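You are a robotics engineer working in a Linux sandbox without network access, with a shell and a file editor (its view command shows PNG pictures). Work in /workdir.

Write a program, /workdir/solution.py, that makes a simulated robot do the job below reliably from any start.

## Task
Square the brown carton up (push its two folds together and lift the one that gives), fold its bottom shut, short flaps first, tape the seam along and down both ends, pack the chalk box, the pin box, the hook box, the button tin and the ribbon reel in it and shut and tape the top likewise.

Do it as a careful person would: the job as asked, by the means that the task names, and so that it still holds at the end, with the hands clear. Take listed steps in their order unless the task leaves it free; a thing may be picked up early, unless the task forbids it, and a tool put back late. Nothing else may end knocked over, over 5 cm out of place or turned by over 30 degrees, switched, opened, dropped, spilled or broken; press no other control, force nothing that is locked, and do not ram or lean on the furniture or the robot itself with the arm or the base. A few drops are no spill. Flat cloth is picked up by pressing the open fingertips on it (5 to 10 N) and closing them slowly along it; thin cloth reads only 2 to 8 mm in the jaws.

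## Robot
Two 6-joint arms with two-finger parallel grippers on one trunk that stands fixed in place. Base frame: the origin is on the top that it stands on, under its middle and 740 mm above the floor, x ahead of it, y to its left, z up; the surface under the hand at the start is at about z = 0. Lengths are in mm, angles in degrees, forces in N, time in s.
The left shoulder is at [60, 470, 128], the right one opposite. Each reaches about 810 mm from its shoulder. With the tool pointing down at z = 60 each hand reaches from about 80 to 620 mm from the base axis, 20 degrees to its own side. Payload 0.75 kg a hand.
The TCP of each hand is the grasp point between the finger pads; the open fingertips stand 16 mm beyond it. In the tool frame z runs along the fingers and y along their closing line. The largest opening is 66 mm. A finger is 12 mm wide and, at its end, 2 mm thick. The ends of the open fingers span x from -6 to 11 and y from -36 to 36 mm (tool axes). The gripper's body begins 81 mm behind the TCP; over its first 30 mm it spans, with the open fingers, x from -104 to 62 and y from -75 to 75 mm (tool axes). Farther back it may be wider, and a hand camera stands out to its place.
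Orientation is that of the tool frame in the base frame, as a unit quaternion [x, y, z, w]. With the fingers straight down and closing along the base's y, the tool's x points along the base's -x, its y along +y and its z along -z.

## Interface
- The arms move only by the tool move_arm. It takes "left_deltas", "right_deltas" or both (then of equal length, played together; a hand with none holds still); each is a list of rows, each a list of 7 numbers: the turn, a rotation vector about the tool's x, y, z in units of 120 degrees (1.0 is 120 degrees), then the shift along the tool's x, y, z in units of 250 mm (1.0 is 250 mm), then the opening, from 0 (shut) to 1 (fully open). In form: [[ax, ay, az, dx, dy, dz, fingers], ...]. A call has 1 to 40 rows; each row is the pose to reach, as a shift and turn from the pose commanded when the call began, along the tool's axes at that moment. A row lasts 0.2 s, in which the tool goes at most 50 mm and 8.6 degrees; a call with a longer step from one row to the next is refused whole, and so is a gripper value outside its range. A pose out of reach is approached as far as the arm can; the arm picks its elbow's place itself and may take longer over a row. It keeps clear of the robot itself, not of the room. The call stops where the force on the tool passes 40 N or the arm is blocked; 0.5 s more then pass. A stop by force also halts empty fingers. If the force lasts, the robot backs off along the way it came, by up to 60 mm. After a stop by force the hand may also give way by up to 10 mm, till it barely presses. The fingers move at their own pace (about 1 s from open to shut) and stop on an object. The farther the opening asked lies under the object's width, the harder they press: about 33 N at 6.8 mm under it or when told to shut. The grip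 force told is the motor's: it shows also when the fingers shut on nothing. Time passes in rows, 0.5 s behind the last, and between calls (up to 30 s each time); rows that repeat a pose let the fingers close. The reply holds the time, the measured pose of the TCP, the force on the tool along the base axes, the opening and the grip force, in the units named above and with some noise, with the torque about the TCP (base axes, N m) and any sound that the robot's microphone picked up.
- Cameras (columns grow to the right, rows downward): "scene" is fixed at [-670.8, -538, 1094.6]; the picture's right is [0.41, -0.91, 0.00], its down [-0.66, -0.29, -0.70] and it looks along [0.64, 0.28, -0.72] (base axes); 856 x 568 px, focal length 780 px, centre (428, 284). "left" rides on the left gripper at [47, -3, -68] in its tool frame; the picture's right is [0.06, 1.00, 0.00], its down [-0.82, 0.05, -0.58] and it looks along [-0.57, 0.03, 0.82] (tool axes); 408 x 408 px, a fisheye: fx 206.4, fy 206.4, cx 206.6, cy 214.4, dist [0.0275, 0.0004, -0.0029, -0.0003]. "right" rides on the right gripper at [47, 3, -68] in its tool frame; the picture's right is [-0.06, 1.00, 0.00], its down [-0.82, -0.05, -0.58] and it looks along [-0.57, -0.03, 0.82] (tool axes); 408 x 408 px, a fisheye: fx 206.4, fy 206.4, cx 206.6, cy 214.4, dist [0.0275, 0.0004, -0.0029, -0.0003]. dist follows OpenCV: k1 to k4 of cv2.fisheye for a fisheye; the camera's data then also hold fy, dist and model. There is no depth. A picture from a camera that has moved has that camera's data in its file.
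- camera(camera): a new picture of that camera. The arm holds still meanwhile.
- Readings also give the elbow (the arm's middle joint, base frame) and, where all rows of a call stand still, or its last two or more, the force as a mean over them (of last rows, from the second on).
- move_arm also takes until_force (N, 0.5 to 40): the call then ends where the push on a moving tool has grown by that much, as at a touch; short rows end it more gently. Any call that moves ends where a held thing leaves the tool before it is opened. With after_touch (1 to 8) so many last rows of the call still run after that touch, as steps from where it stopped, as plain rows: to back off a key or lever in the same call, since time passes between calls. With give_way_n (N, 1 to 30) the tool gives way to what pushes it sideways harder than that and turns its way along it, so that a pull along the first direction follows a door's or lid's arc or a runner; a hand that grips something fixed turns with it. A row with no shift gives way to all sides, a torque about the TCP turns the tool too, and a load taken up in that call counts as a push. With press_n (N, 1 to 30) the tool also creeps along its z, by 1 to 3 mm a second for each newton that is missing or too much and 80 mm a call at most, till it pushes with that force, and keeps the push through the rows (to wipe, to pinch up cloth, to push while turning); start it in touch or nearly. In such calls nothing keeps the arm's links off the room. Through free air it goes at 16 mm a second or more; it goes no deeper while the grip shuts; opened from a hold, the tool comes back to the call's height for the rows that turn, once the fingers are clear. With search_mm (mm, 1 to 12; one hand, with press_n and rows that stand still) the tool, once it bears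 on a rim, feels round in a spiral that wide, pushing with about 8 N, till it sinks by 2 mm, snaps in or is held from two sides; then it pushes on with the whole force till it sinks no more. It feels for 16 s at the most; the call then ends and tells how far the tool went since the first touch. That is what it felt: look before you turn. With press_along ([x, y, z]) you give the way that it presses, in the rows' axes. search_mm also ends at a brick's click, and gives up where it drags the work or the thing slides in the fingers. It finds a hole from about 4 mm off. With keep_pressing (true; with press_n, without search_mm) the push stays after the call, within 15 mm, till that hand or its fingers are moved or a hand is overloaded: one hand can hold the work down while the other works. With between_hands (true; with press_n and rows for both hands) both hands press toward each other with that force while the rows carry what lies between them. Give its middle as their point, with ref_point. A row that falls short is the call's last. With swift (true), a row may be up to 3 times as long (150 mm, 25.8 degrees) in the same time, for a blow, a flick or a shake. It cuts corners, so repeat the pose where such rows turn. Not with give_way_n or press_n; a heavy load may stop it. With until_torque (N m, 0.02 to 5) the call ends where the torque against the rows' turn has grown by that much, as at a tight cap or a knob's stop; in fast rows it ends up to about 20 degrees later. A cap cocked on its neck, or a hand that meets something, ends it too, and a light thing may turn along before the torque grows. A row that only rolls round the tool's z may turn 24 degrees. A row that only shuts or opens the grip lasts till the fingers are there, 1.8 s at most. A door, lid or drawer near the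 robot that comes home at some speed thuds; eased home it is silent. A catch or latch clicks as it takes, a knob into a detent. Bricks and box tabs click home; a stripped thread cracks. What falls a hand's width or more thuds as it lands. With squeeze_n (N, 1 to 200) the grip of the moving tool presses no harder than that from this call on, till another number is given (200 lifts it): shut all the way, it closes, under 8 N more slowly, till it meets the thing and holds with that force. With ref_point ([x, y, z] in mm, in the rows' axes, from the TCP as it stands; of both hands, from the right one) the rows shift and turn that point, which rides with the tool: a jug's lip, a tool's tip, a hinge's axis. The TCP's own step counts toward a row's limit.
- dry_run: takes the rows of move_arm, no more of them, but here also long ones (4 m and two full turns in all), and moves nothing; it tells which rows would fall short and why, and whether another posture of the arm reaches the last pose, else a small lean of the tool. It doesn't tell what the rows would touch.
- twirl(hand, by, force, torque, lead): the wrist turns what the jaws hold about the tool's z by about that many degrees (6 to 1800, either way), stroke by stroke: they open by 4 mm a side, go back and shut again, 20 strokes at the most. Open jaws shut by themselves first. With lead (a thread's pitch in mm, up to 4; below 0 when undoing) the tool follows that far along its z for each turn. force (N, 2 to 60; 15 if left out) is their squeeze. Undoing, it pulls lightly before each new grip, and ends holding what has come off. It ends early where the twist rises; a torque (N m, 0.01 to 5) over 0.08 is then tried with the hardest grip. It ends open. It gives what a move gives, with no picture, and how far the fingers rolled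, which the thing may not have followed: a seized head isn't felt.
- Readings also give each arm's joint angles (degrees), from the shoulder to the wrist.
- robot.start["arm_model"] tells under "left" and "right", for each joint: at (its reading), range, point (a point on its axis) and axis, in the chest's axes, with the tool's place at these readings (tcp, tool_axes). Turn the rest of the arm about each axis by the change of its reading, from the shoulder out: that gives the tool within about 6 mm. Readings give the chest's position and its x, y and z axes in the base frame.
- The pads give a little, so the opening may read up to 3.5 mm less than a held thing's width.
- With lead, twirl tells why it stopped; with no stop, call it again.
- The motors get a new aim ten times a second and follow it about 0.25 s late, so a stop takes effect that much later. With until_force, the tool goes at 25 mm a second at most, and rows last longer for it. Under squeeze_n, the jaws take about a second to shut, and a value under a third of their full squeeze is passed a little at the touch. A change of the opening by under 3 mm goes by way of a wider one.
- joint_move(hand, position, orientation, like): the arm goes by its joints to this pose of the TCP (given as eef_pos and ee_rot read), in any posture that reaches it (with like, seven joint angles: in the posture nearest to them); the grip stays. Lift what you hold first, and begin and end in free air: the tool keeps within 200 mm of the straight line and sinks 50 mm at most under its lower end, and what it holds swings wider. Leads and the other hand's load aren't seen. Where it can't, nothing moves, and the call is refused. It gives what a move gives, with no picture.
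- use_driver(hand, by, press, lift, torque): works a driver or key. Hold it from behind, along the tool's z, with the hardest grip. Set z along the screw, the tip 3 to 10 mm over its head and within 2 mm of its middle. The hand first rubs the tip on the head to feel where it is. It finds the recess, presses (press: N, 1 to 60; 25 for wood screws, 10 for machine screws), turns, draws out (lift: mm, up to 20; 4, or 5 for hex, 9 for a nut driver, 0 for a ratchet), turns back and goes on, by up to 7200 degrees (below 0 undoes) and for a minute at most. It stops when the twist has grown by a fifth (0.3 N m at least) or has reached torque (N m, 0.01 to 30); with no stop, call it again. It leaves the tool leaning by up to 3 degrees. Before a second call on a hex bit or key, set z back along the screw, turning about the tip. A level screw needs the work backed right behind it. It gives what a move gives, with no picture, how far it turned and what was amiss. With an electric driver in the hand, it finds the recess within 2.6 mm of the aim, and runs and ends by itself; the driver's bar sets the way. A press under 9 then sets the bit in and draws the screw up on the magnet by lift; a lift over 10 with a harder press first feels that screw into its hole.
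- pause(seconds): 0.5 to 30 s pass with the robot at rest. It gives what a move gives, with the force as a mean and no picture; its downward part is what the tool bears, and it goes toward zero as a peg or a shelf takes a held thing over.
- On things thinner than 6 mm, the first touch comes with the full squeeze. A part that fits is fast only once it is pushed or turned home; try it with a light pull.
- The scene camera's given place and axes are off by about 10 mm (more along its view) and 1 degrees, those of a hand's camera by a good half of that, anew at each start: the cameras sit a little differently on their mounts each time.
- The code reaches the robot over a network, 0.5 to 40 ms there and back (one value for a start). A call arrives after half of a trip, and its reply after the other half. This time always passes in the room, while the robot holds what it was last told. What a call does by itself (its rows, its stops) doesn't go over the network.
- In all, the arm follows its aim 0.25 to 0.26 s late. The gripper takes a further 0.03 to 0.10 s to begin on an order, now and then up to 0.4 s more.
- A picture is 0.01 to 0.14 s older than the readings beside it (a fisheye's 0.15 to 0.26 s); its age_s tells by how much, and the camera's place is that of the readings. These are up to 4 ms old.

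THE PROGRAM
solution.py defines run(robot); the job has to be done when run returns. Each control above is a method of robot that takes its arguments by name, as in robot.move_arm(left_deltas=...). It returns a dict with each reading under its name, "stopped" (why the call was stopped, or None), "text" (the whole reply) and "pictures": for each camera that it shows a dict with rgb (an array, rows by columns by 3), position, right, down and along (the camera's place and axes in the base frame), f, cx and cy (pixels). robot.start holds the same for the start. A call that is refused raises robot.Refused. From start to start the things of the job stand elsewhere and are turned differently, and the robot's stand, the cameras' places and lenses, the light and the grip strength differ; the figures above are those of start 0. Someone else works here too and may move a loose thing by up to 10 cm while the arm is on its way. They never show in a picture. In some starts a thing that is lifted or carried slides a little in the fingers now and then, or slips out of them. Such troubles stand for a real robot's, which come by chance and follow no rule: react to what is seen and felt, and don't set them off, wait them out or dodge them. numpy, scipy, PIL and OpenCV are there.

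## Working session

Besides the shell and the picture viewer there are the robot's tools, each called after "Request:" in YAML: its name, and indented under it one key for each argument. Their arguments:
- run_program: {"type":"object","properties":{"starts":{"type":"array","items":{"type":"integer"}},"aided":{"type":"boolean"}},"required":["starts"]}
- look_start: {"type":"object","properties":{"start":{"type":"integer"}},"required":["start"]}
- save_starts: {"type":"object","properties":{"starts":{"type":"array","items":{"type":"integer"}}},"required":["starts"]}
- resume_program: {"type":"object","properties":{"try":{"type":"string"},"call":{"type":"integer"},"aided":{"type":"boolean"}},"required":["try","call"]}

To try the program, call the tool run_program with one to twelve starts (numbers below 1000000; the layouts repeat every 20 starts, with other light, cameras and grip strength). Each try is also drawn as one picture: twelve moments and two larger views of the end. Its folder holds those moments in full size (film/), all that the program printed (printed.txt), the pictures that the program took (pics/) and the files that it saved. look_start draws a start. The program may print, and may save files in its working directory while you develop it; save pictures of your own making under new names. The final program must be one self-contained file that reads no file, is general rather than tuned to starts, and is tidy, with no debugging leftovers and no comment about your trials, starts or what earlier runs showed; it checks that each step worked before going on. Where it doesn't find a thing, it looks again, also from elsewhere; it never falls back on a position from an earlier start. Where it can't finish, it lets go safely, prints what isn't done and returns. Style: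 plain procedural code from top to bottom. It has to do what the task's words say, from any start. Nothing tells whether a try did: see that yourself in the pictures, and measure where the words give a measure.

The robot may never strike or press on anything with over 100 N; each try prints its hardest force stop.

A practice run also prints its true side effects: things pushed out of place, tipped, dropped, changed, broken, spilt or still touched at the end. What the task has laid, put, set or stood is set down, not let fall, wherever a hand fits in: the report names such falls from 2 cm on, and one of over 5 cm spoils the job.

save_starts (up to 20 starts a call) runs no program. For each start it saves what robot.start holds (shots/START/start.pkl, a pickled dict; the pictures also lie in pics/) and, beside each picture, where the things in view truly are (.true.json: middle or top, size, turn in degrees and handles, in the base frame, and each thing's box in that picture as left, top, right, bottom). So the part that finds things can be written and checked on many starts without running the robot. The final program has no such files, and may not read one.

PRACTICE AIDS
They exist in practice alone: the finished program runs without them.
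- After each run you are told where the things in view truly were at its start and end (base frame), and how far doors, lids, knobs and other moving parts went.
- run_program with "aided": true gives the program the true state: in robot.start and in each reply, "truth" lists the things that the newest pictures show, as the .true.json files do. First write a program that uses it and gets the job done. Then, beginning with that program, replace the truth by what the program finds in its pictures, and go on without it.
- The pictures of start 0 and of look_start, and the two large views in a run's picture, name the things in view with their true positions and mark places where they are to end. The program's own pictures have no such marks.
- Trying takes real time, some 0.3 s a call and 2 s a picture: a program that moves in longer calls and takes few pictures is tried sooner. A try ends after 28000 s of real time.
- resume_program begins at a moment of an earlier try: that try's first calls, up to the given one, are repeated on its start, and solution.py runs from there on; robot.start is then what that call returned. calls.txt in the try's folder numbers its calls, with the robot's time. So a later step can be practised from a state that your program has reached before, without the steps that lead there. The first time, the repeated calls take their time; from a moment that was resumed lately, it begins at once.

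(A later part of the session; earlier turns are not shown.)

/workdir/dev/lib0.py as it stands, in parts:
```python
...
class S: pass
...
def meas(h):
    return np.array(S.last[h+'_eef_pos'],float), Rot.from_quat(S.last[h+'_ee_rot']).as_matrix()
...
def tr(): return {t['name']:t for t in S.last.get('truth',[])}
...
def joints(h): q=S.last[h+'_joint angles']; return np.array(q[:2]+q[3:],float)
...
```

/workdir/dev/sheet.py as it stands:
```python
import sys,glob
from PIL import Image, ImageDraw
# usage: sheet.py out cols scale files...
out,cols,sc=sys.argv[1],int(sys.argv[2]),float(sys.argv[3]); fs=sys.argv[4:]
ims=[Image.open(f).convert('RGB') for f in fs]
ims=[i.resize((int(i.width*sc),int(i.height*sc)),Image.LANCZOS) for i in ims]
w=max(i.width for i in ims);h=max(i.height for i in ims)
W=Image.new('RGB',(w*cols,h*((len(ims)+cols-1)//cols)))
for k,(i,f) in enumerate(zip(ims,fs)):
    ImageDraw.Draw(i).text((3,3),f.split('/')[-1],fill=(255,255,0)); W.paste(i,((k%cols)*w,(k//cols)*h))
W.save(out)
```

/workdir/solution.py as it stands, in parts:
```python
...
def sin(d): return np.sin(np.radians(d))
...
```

View /workdir/dev/a.png

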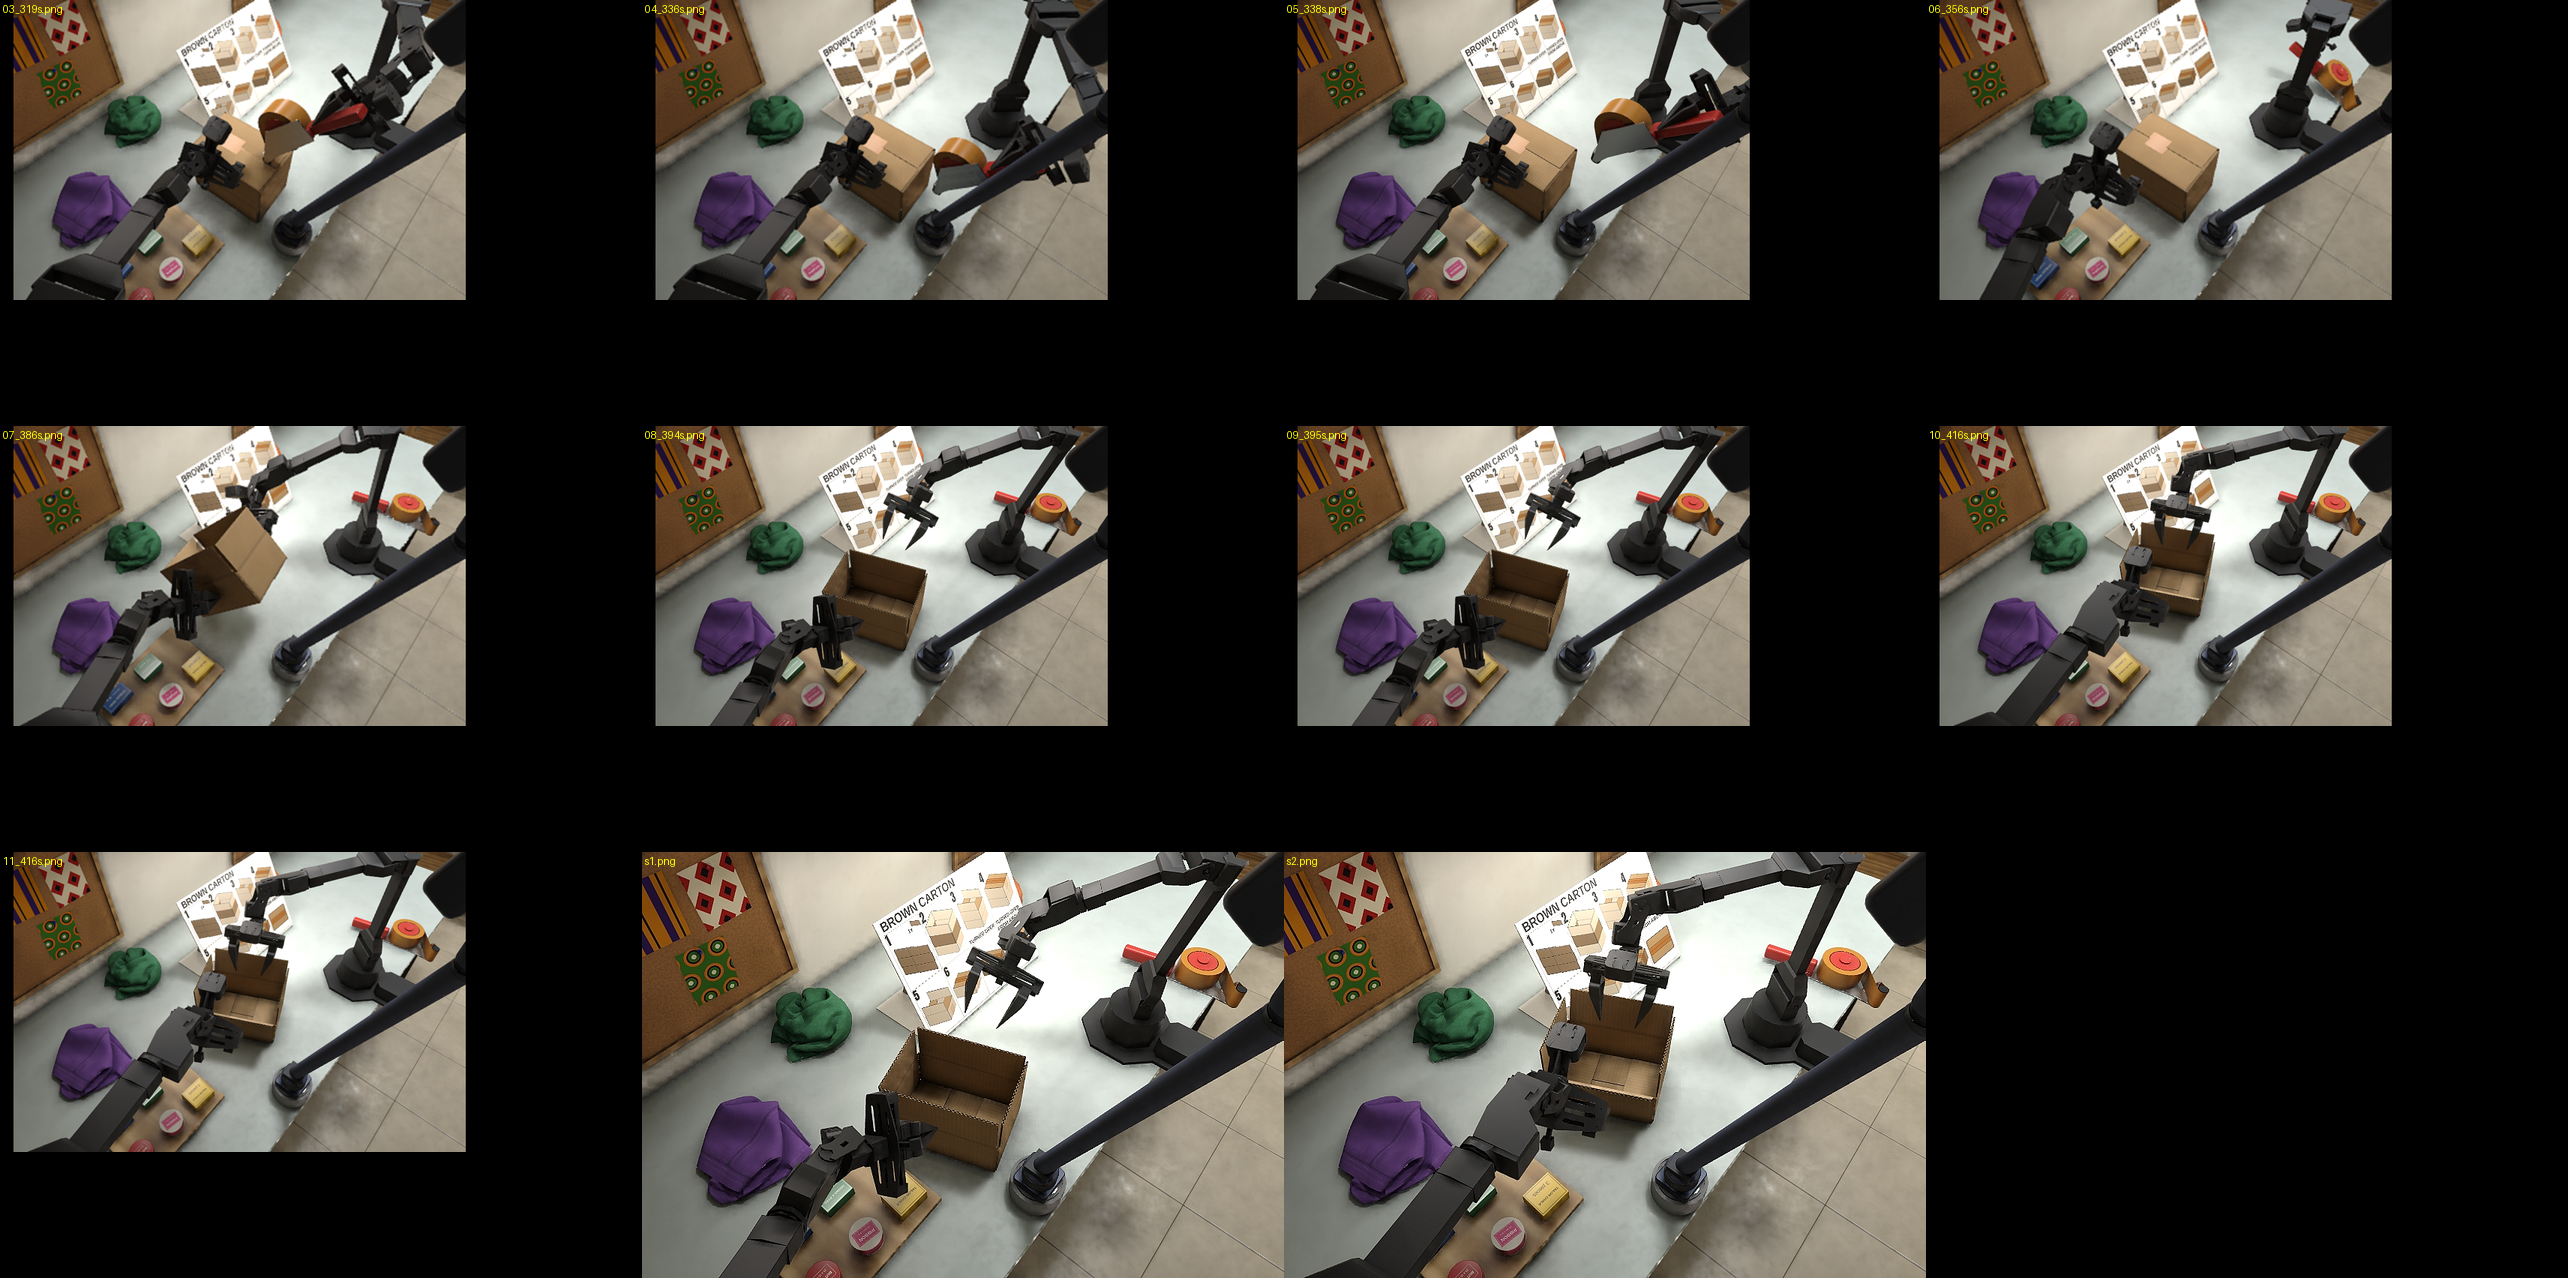

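```bash
cd /workdir && cat > /tmp/t.py <<'E'
import sys,pickle,glob; sys.path.insert(0,'/workdir/dev')
from lib0 import *
ml=pickle.load(open('/workdir/runs/042_start11/ml.pkl','rb'))
for i,m in enumerate(ml[:9]+ml[25:27]):
    S.last=m['read']; t=tr().get('red tape gun',{})
    print(i,m['ok'],'L',joints('left'),np.round(S.last['left_elbow']),'R',joints('right'),meas('right')[0].round(),meas('right')[1][:,2].round(1),t.get('yaw'),t.get('tilt'),t.get('centre'))
mx=[]
for f in glob.glob('/workdir/runs/*/ml.pkl'):
    for m in pickle.load(open(f,'rb')): mx.append((m['read']['left_elbow'][1],m['read']['left_elbow'][0],m['read']['left_elbow'][2],f[14:17],m['ok']))
print(sorted(set(mx))[-14:])
E
python3 /tmp/t.py; python3 dev/sheet.py dev/a.png 4 0.55 shots/{0,1,2,3,5,6,7,9,11,13,15,17}/pics/000_scene.png
```

```text
0 True L [ 67.9  -1.  111.7  30.7  27.5 -39.8] [ 79. 418. 428.] R [138.4  -8.   90.6 -57.   93.4  26.3] [ -66. -135.  363.] [ 0.5  0.6 -0.5] 4.0 89 [-17.0, -133.0, 338.0]
1 False L [ 60.1 -20.5 121.1  31.2  40.1 -42.6] [ 35. 515. 427.] R [138.4  -8.   90.5 -56.4  93.4  27.1] [ -67. -135.  362.] [ 0.5  0.6 -0.6] 3.0 89 [-19.0, -134.0, 335.0]
2 True L [ 60.1 -20.5 121.   31.1  40.  -42.6] [ 35. 515. 427.] R [  76.1  -52.1  117.3  -36.9  100.9 -115.9] [ 199. -398.  327.] [ 0.6  0.  -0.8] 1.0 13 [259.0, -375.0, 323.0]
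3 False L [ 60.  -20.5 120.8  31.5  40.  -43. ] [ 35. 515. 427.] R [-25.6 -33.3 121.4   1.4  93.1 -28. ] [ 225. -543.  222.] [-0.  0. -1.] -154.0 47 [186.0, -584.0, 180.0]
4 True L [ 60.  -20.5 120.9  31.5  40.  -43. ] [ 35. 515. 427.] R [-78.5 -17.4 134.1   1.1  65.9 -79.1] [ 108. -691.   98.] [ 0.  0. -1.] -175.0 26 [44.0, -718.0, 76.0]
5 True L [ 60.  -20.5 120.9  31.5  40.  -43. ] [ 35. 515. 427.] R [-77.6 -15.8 132.8   0.4  65.3 -79.9] [ 112. -699.   97.] [-0.  0. -1.] -173.0 25 [48.0, -729.0, 76.0]
6 True L [ 60.  -20.5 120.9  31.5  40.  -43. ] [ 35. 515. 427.] R [-77.1  -6.9 139.1   0.1  48.9 -80. ] [ 114. -705.   32.] [-0.  0. -1.] -171.0 3 [51.0, -737.0, 34.0]
7 True L [ 60.  -20.5 120.9  31.5  39.9 -43. ] [ 35. 515. 427.] R [-77.1  -6.3 139.3  -0.2  48.9 -80.2] [ 113. -704.   29.] [-0.  0. -1.] -171.0 2 [50.0, -736.0, 32.0]
8 True L [ 60.  -20.5 120.9  31.5  39.9 -43. ] [ 35. 515. 427.] R [-77.1  -6.2 139.3  -0.2  48.9 -80.1] [ 113. -703.   28.] [-0.  0. -1.] -170.0 0 [51.0, -735.0, 29.0]
9 True L [ 61.2   6.2 137.2 117.2  31.7 -21.8] [100. 387. 416.] R [  42.6    9.3  133.5   96.6   43.8 -154.2] [ 253. -106.   70.] [-0.1  0.8 -0.5] None None None
10 True L [ 60.7   8.4 138.  120.2  33.  -25.8] [112. 381. 414.] R [  42.7   10.8  133.6   99.3   44.6 -157.5] [ 253. -104.   65.] [-0.1  0.9 -0.5] None None None
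[(485.3, 44.4, 430.2, '026', True), (493.5, 42.2, 432.3, '028', True), (495.6, 41.3, 431.2, '029', True), (495.8, 42.2, 432.2, '028', True), (496.8, 42.2, 432.2, '029', True), (497.1, 43.8, 429.1, '029', False), (497.1, 43.8, 429.1, '029', True), (498.6, 38.9, 431.7, '028', True), (505.7, 49.5, 433.0, '036', True), (508.3, 41.6, 430.2, '042', False), (510.9, 27.1, 430.3, '030', True), (511.8, 23.4, 428.3, '030', True), (514.6, 35.3, 427.1, '042', False), (514.6, 35.3, 427.1, '042', True)]
```

View /workdir/dev/a.png

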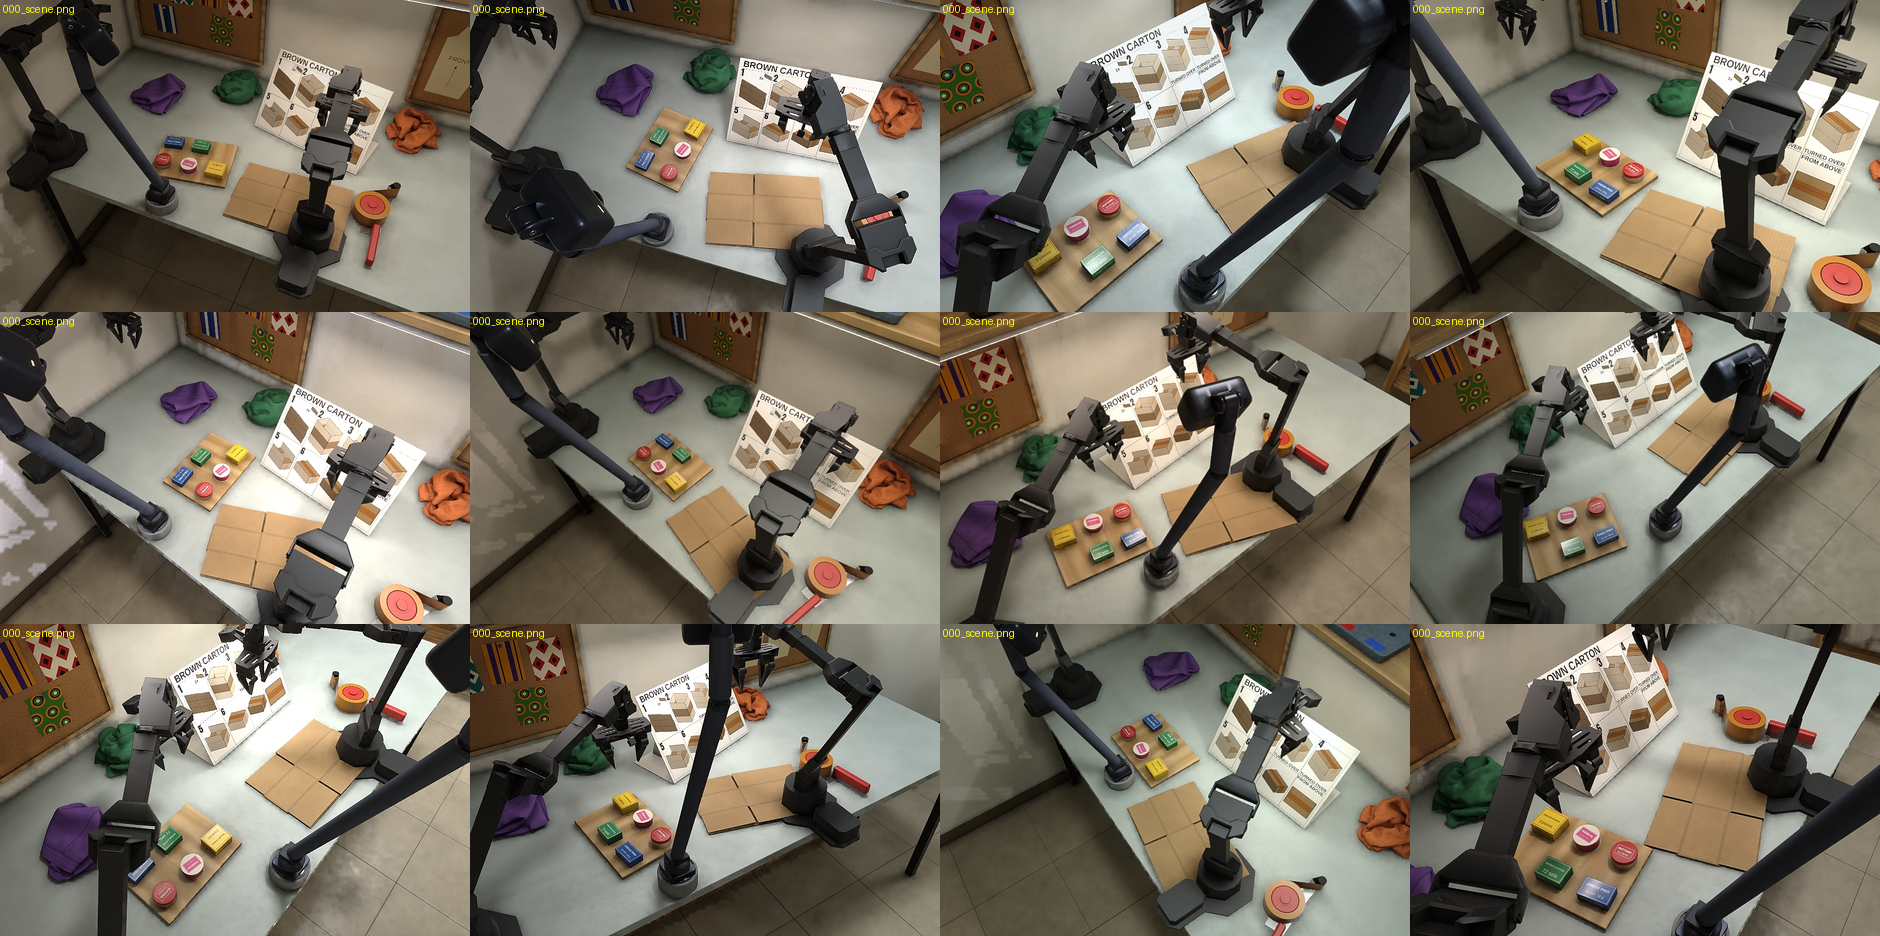

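```bash
cd /workdir
tail -22 runs/005_start11/solution.py; python3 dev/sheet.py dev/a.png 6 0.78 runs/005_start{7,11,16}/pics/00{0_left,0_right,2_left,3_right,5_right}.png runs/005_start1/pics/00{2_left,3_right,5_right}.png
```

```text
    return True
def go(h,p,R=None,g=None,mm=30,deg=7,hold=0,**kw):
    b=(np.array(p,float),S.cmd[h][1] if R is None else R)
    if g is not None: S.grip[h]=g
    path=interp(S.cmd[h],b,steps(S.cmd[h],b,mm,deg))+[b]*hold
    return play({h:path},**kw)
def rep(h,tag=''):
    p,R=meas(h); c=S.cmd[h]
    print(tag,h,'t',S.last['time_s'],'cmd',c[0],'err',p-c[0],'rot',np.degrees(Rot.from_matrix(R@c[1].T).as_rotvec()),'F',S.last[h+'_contact_force'],'w',S.last[h+'_width'],'q',S.last[h+'_joint angles'])
LOG=[]
def snap(c):
    r=S.robot.camera(camera=c)
    LOG.append(dict(cam=c,pic=r['pictures'][c],truth=r.get('truth'),read={k:v for k,v in S.last.items() if k not in('pictures','truth','text')}))
def both(a,b):
    n=max(steps(S.cmd['left'],a,45,8),steps(S.cmd['right'],b,45,8))
    play({'left':interp(S.cmd['left'],a,n)+[a]*2,'right':interp(S.cmd['right'],b,n)+[b]*2})
def run(robot):
    init(robot)
    L=(np.array([250,100,300.]),rot([0,0,1],-45)@DOWN)
    both(L,(np.array([260,-360,330.]),DOWN)); snap('left'); snap('right')
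    both(L,(np.array([200,-640,300.]),rot([0,0,1],-30)@DOWN)); snap('right'); snap('scene')
    pickle.dump(LOG,open('log.pkl','wb'))Traceback (most recent call last):
  File "/workdir/dev/sheet.py", line 5, in <module>
    ims=[Image.open(f).convert('RGB') for f in fs]
         ~~~~~~~~~~^^^
    fp = builtins.open(filename, "rb")
FileNotFoundError: [Errno 2] No such file or directory: 'runs/005_start1/pics/005_right.png'
```

View /workdir/dev/a.png

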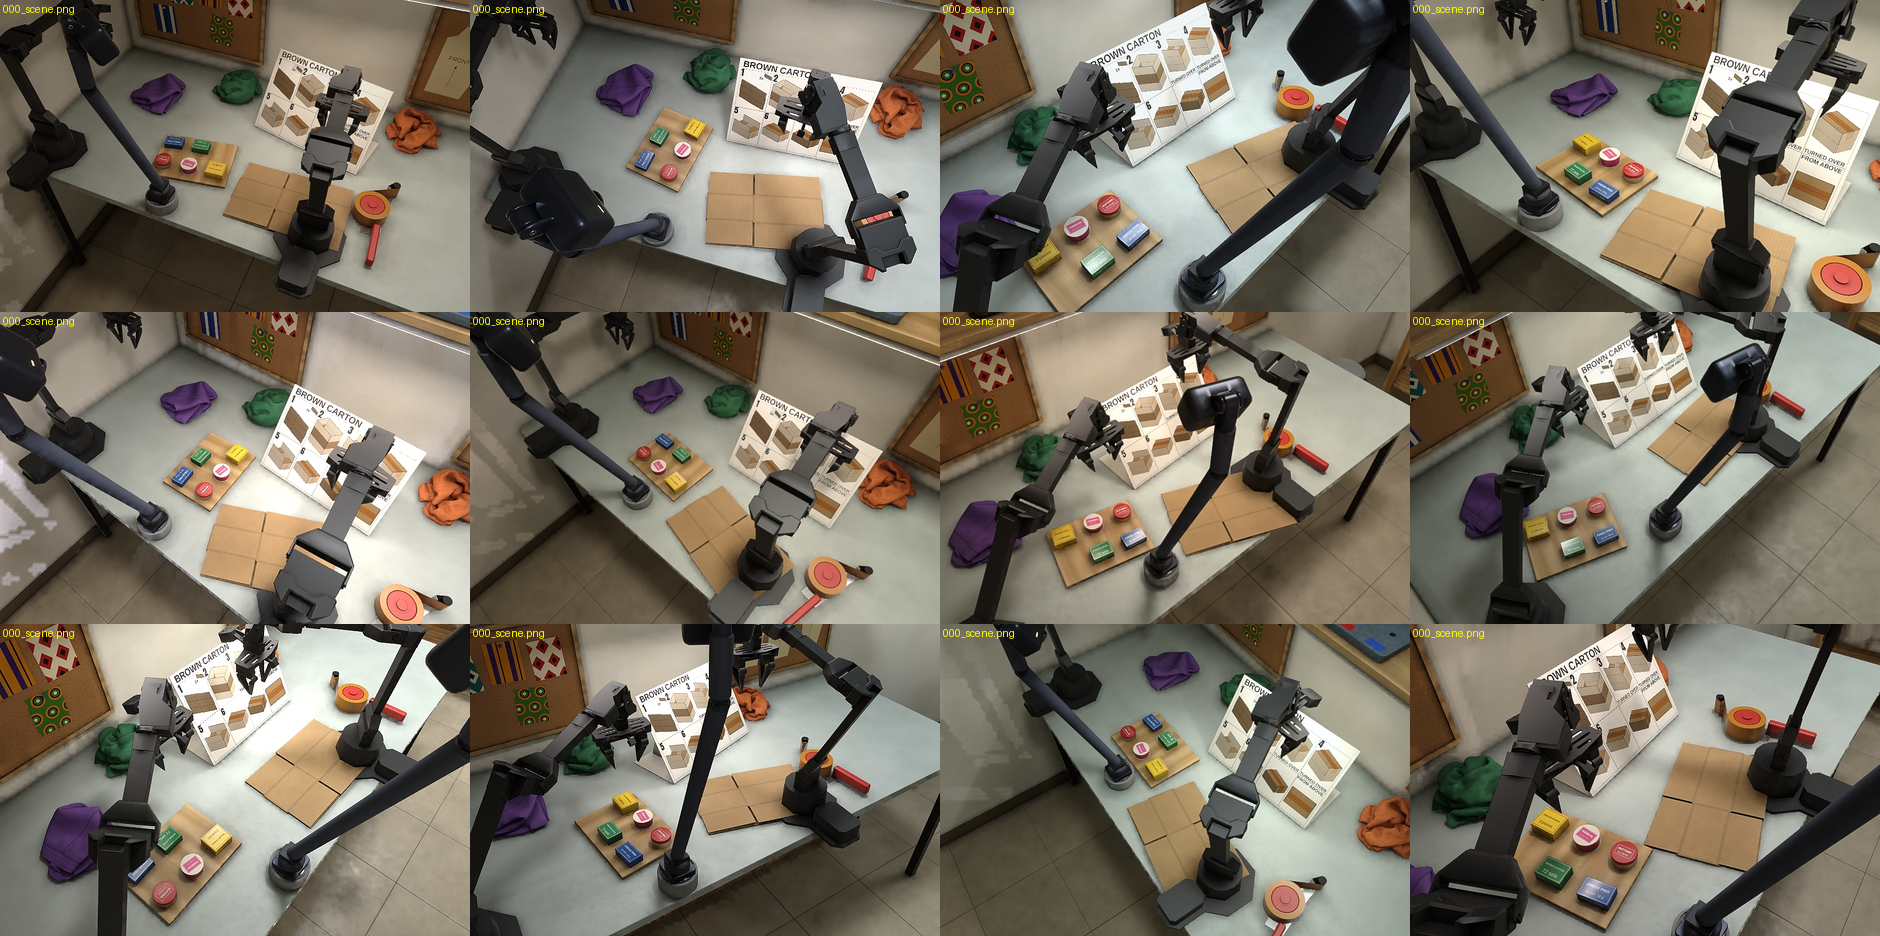

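```bash
cd /workdir; ls; ls dev; wc -l dev/*.py
```

```text
dev
pics
runs
shots
solution.py
start0
a.png
cam.py
col.py
e1.py
e10.py
e11.py
e12.py
e13.py
e14.py
e15.py
e16.py
e17.py
e18.py
e19.py
e2.py
e20.py
e21.py
e22.py
e23.py
e24.py
e25.py
e3.py
e4.py
e5.py
e6.py
e7.py
e8.py
e9.py
f1.py
f2.py
f3.py
f4.py
fake.py
lay.py
lib0.py
lib1.py
m0.png
m1.png
m2.png
m3.png
mont.py
rel.py
sheet.py
t1.py
   14 dev/cam.py
   26 dev/col.py
   13 dev/e1.py
   18 dev/e10.py
   21 dev/e11.py
   30 dev/e12.py
   34 dev/e13.py
   68 dev/e14.py
    2 dev/e15.py
   17 dev/e16.py
   12 dev/e17.py
   10 dev/e18.py
   13 dev/e19.py
   24 dev/e2.py
    9 dev/e20.py
   14 dev/e21.py
   18 dev/e22.py
   21 dev/e23.py
   30 dev/e24.py
    6 dev/e25.py
   13 dev/e3.py
   31 dev/e4.py
   21 dev/e5.py
   27 dev/e6.py
   25 dev/e7.py
   34 dev/e8.py
   18 dev/e9.py
   34 dev/f1.py
   21 dev/f2.py
   31 dev/f3.py
   30 dev/f4.py
   38 dev/fake.py
   33 dev/lay.py
  152 dev/lib0.py
   26 dev/lib1.py
   20 dev/mont.py
    1 dev/rel.py
   11 dev/sheet.py
   23 dev/t1.py
  989 total
```

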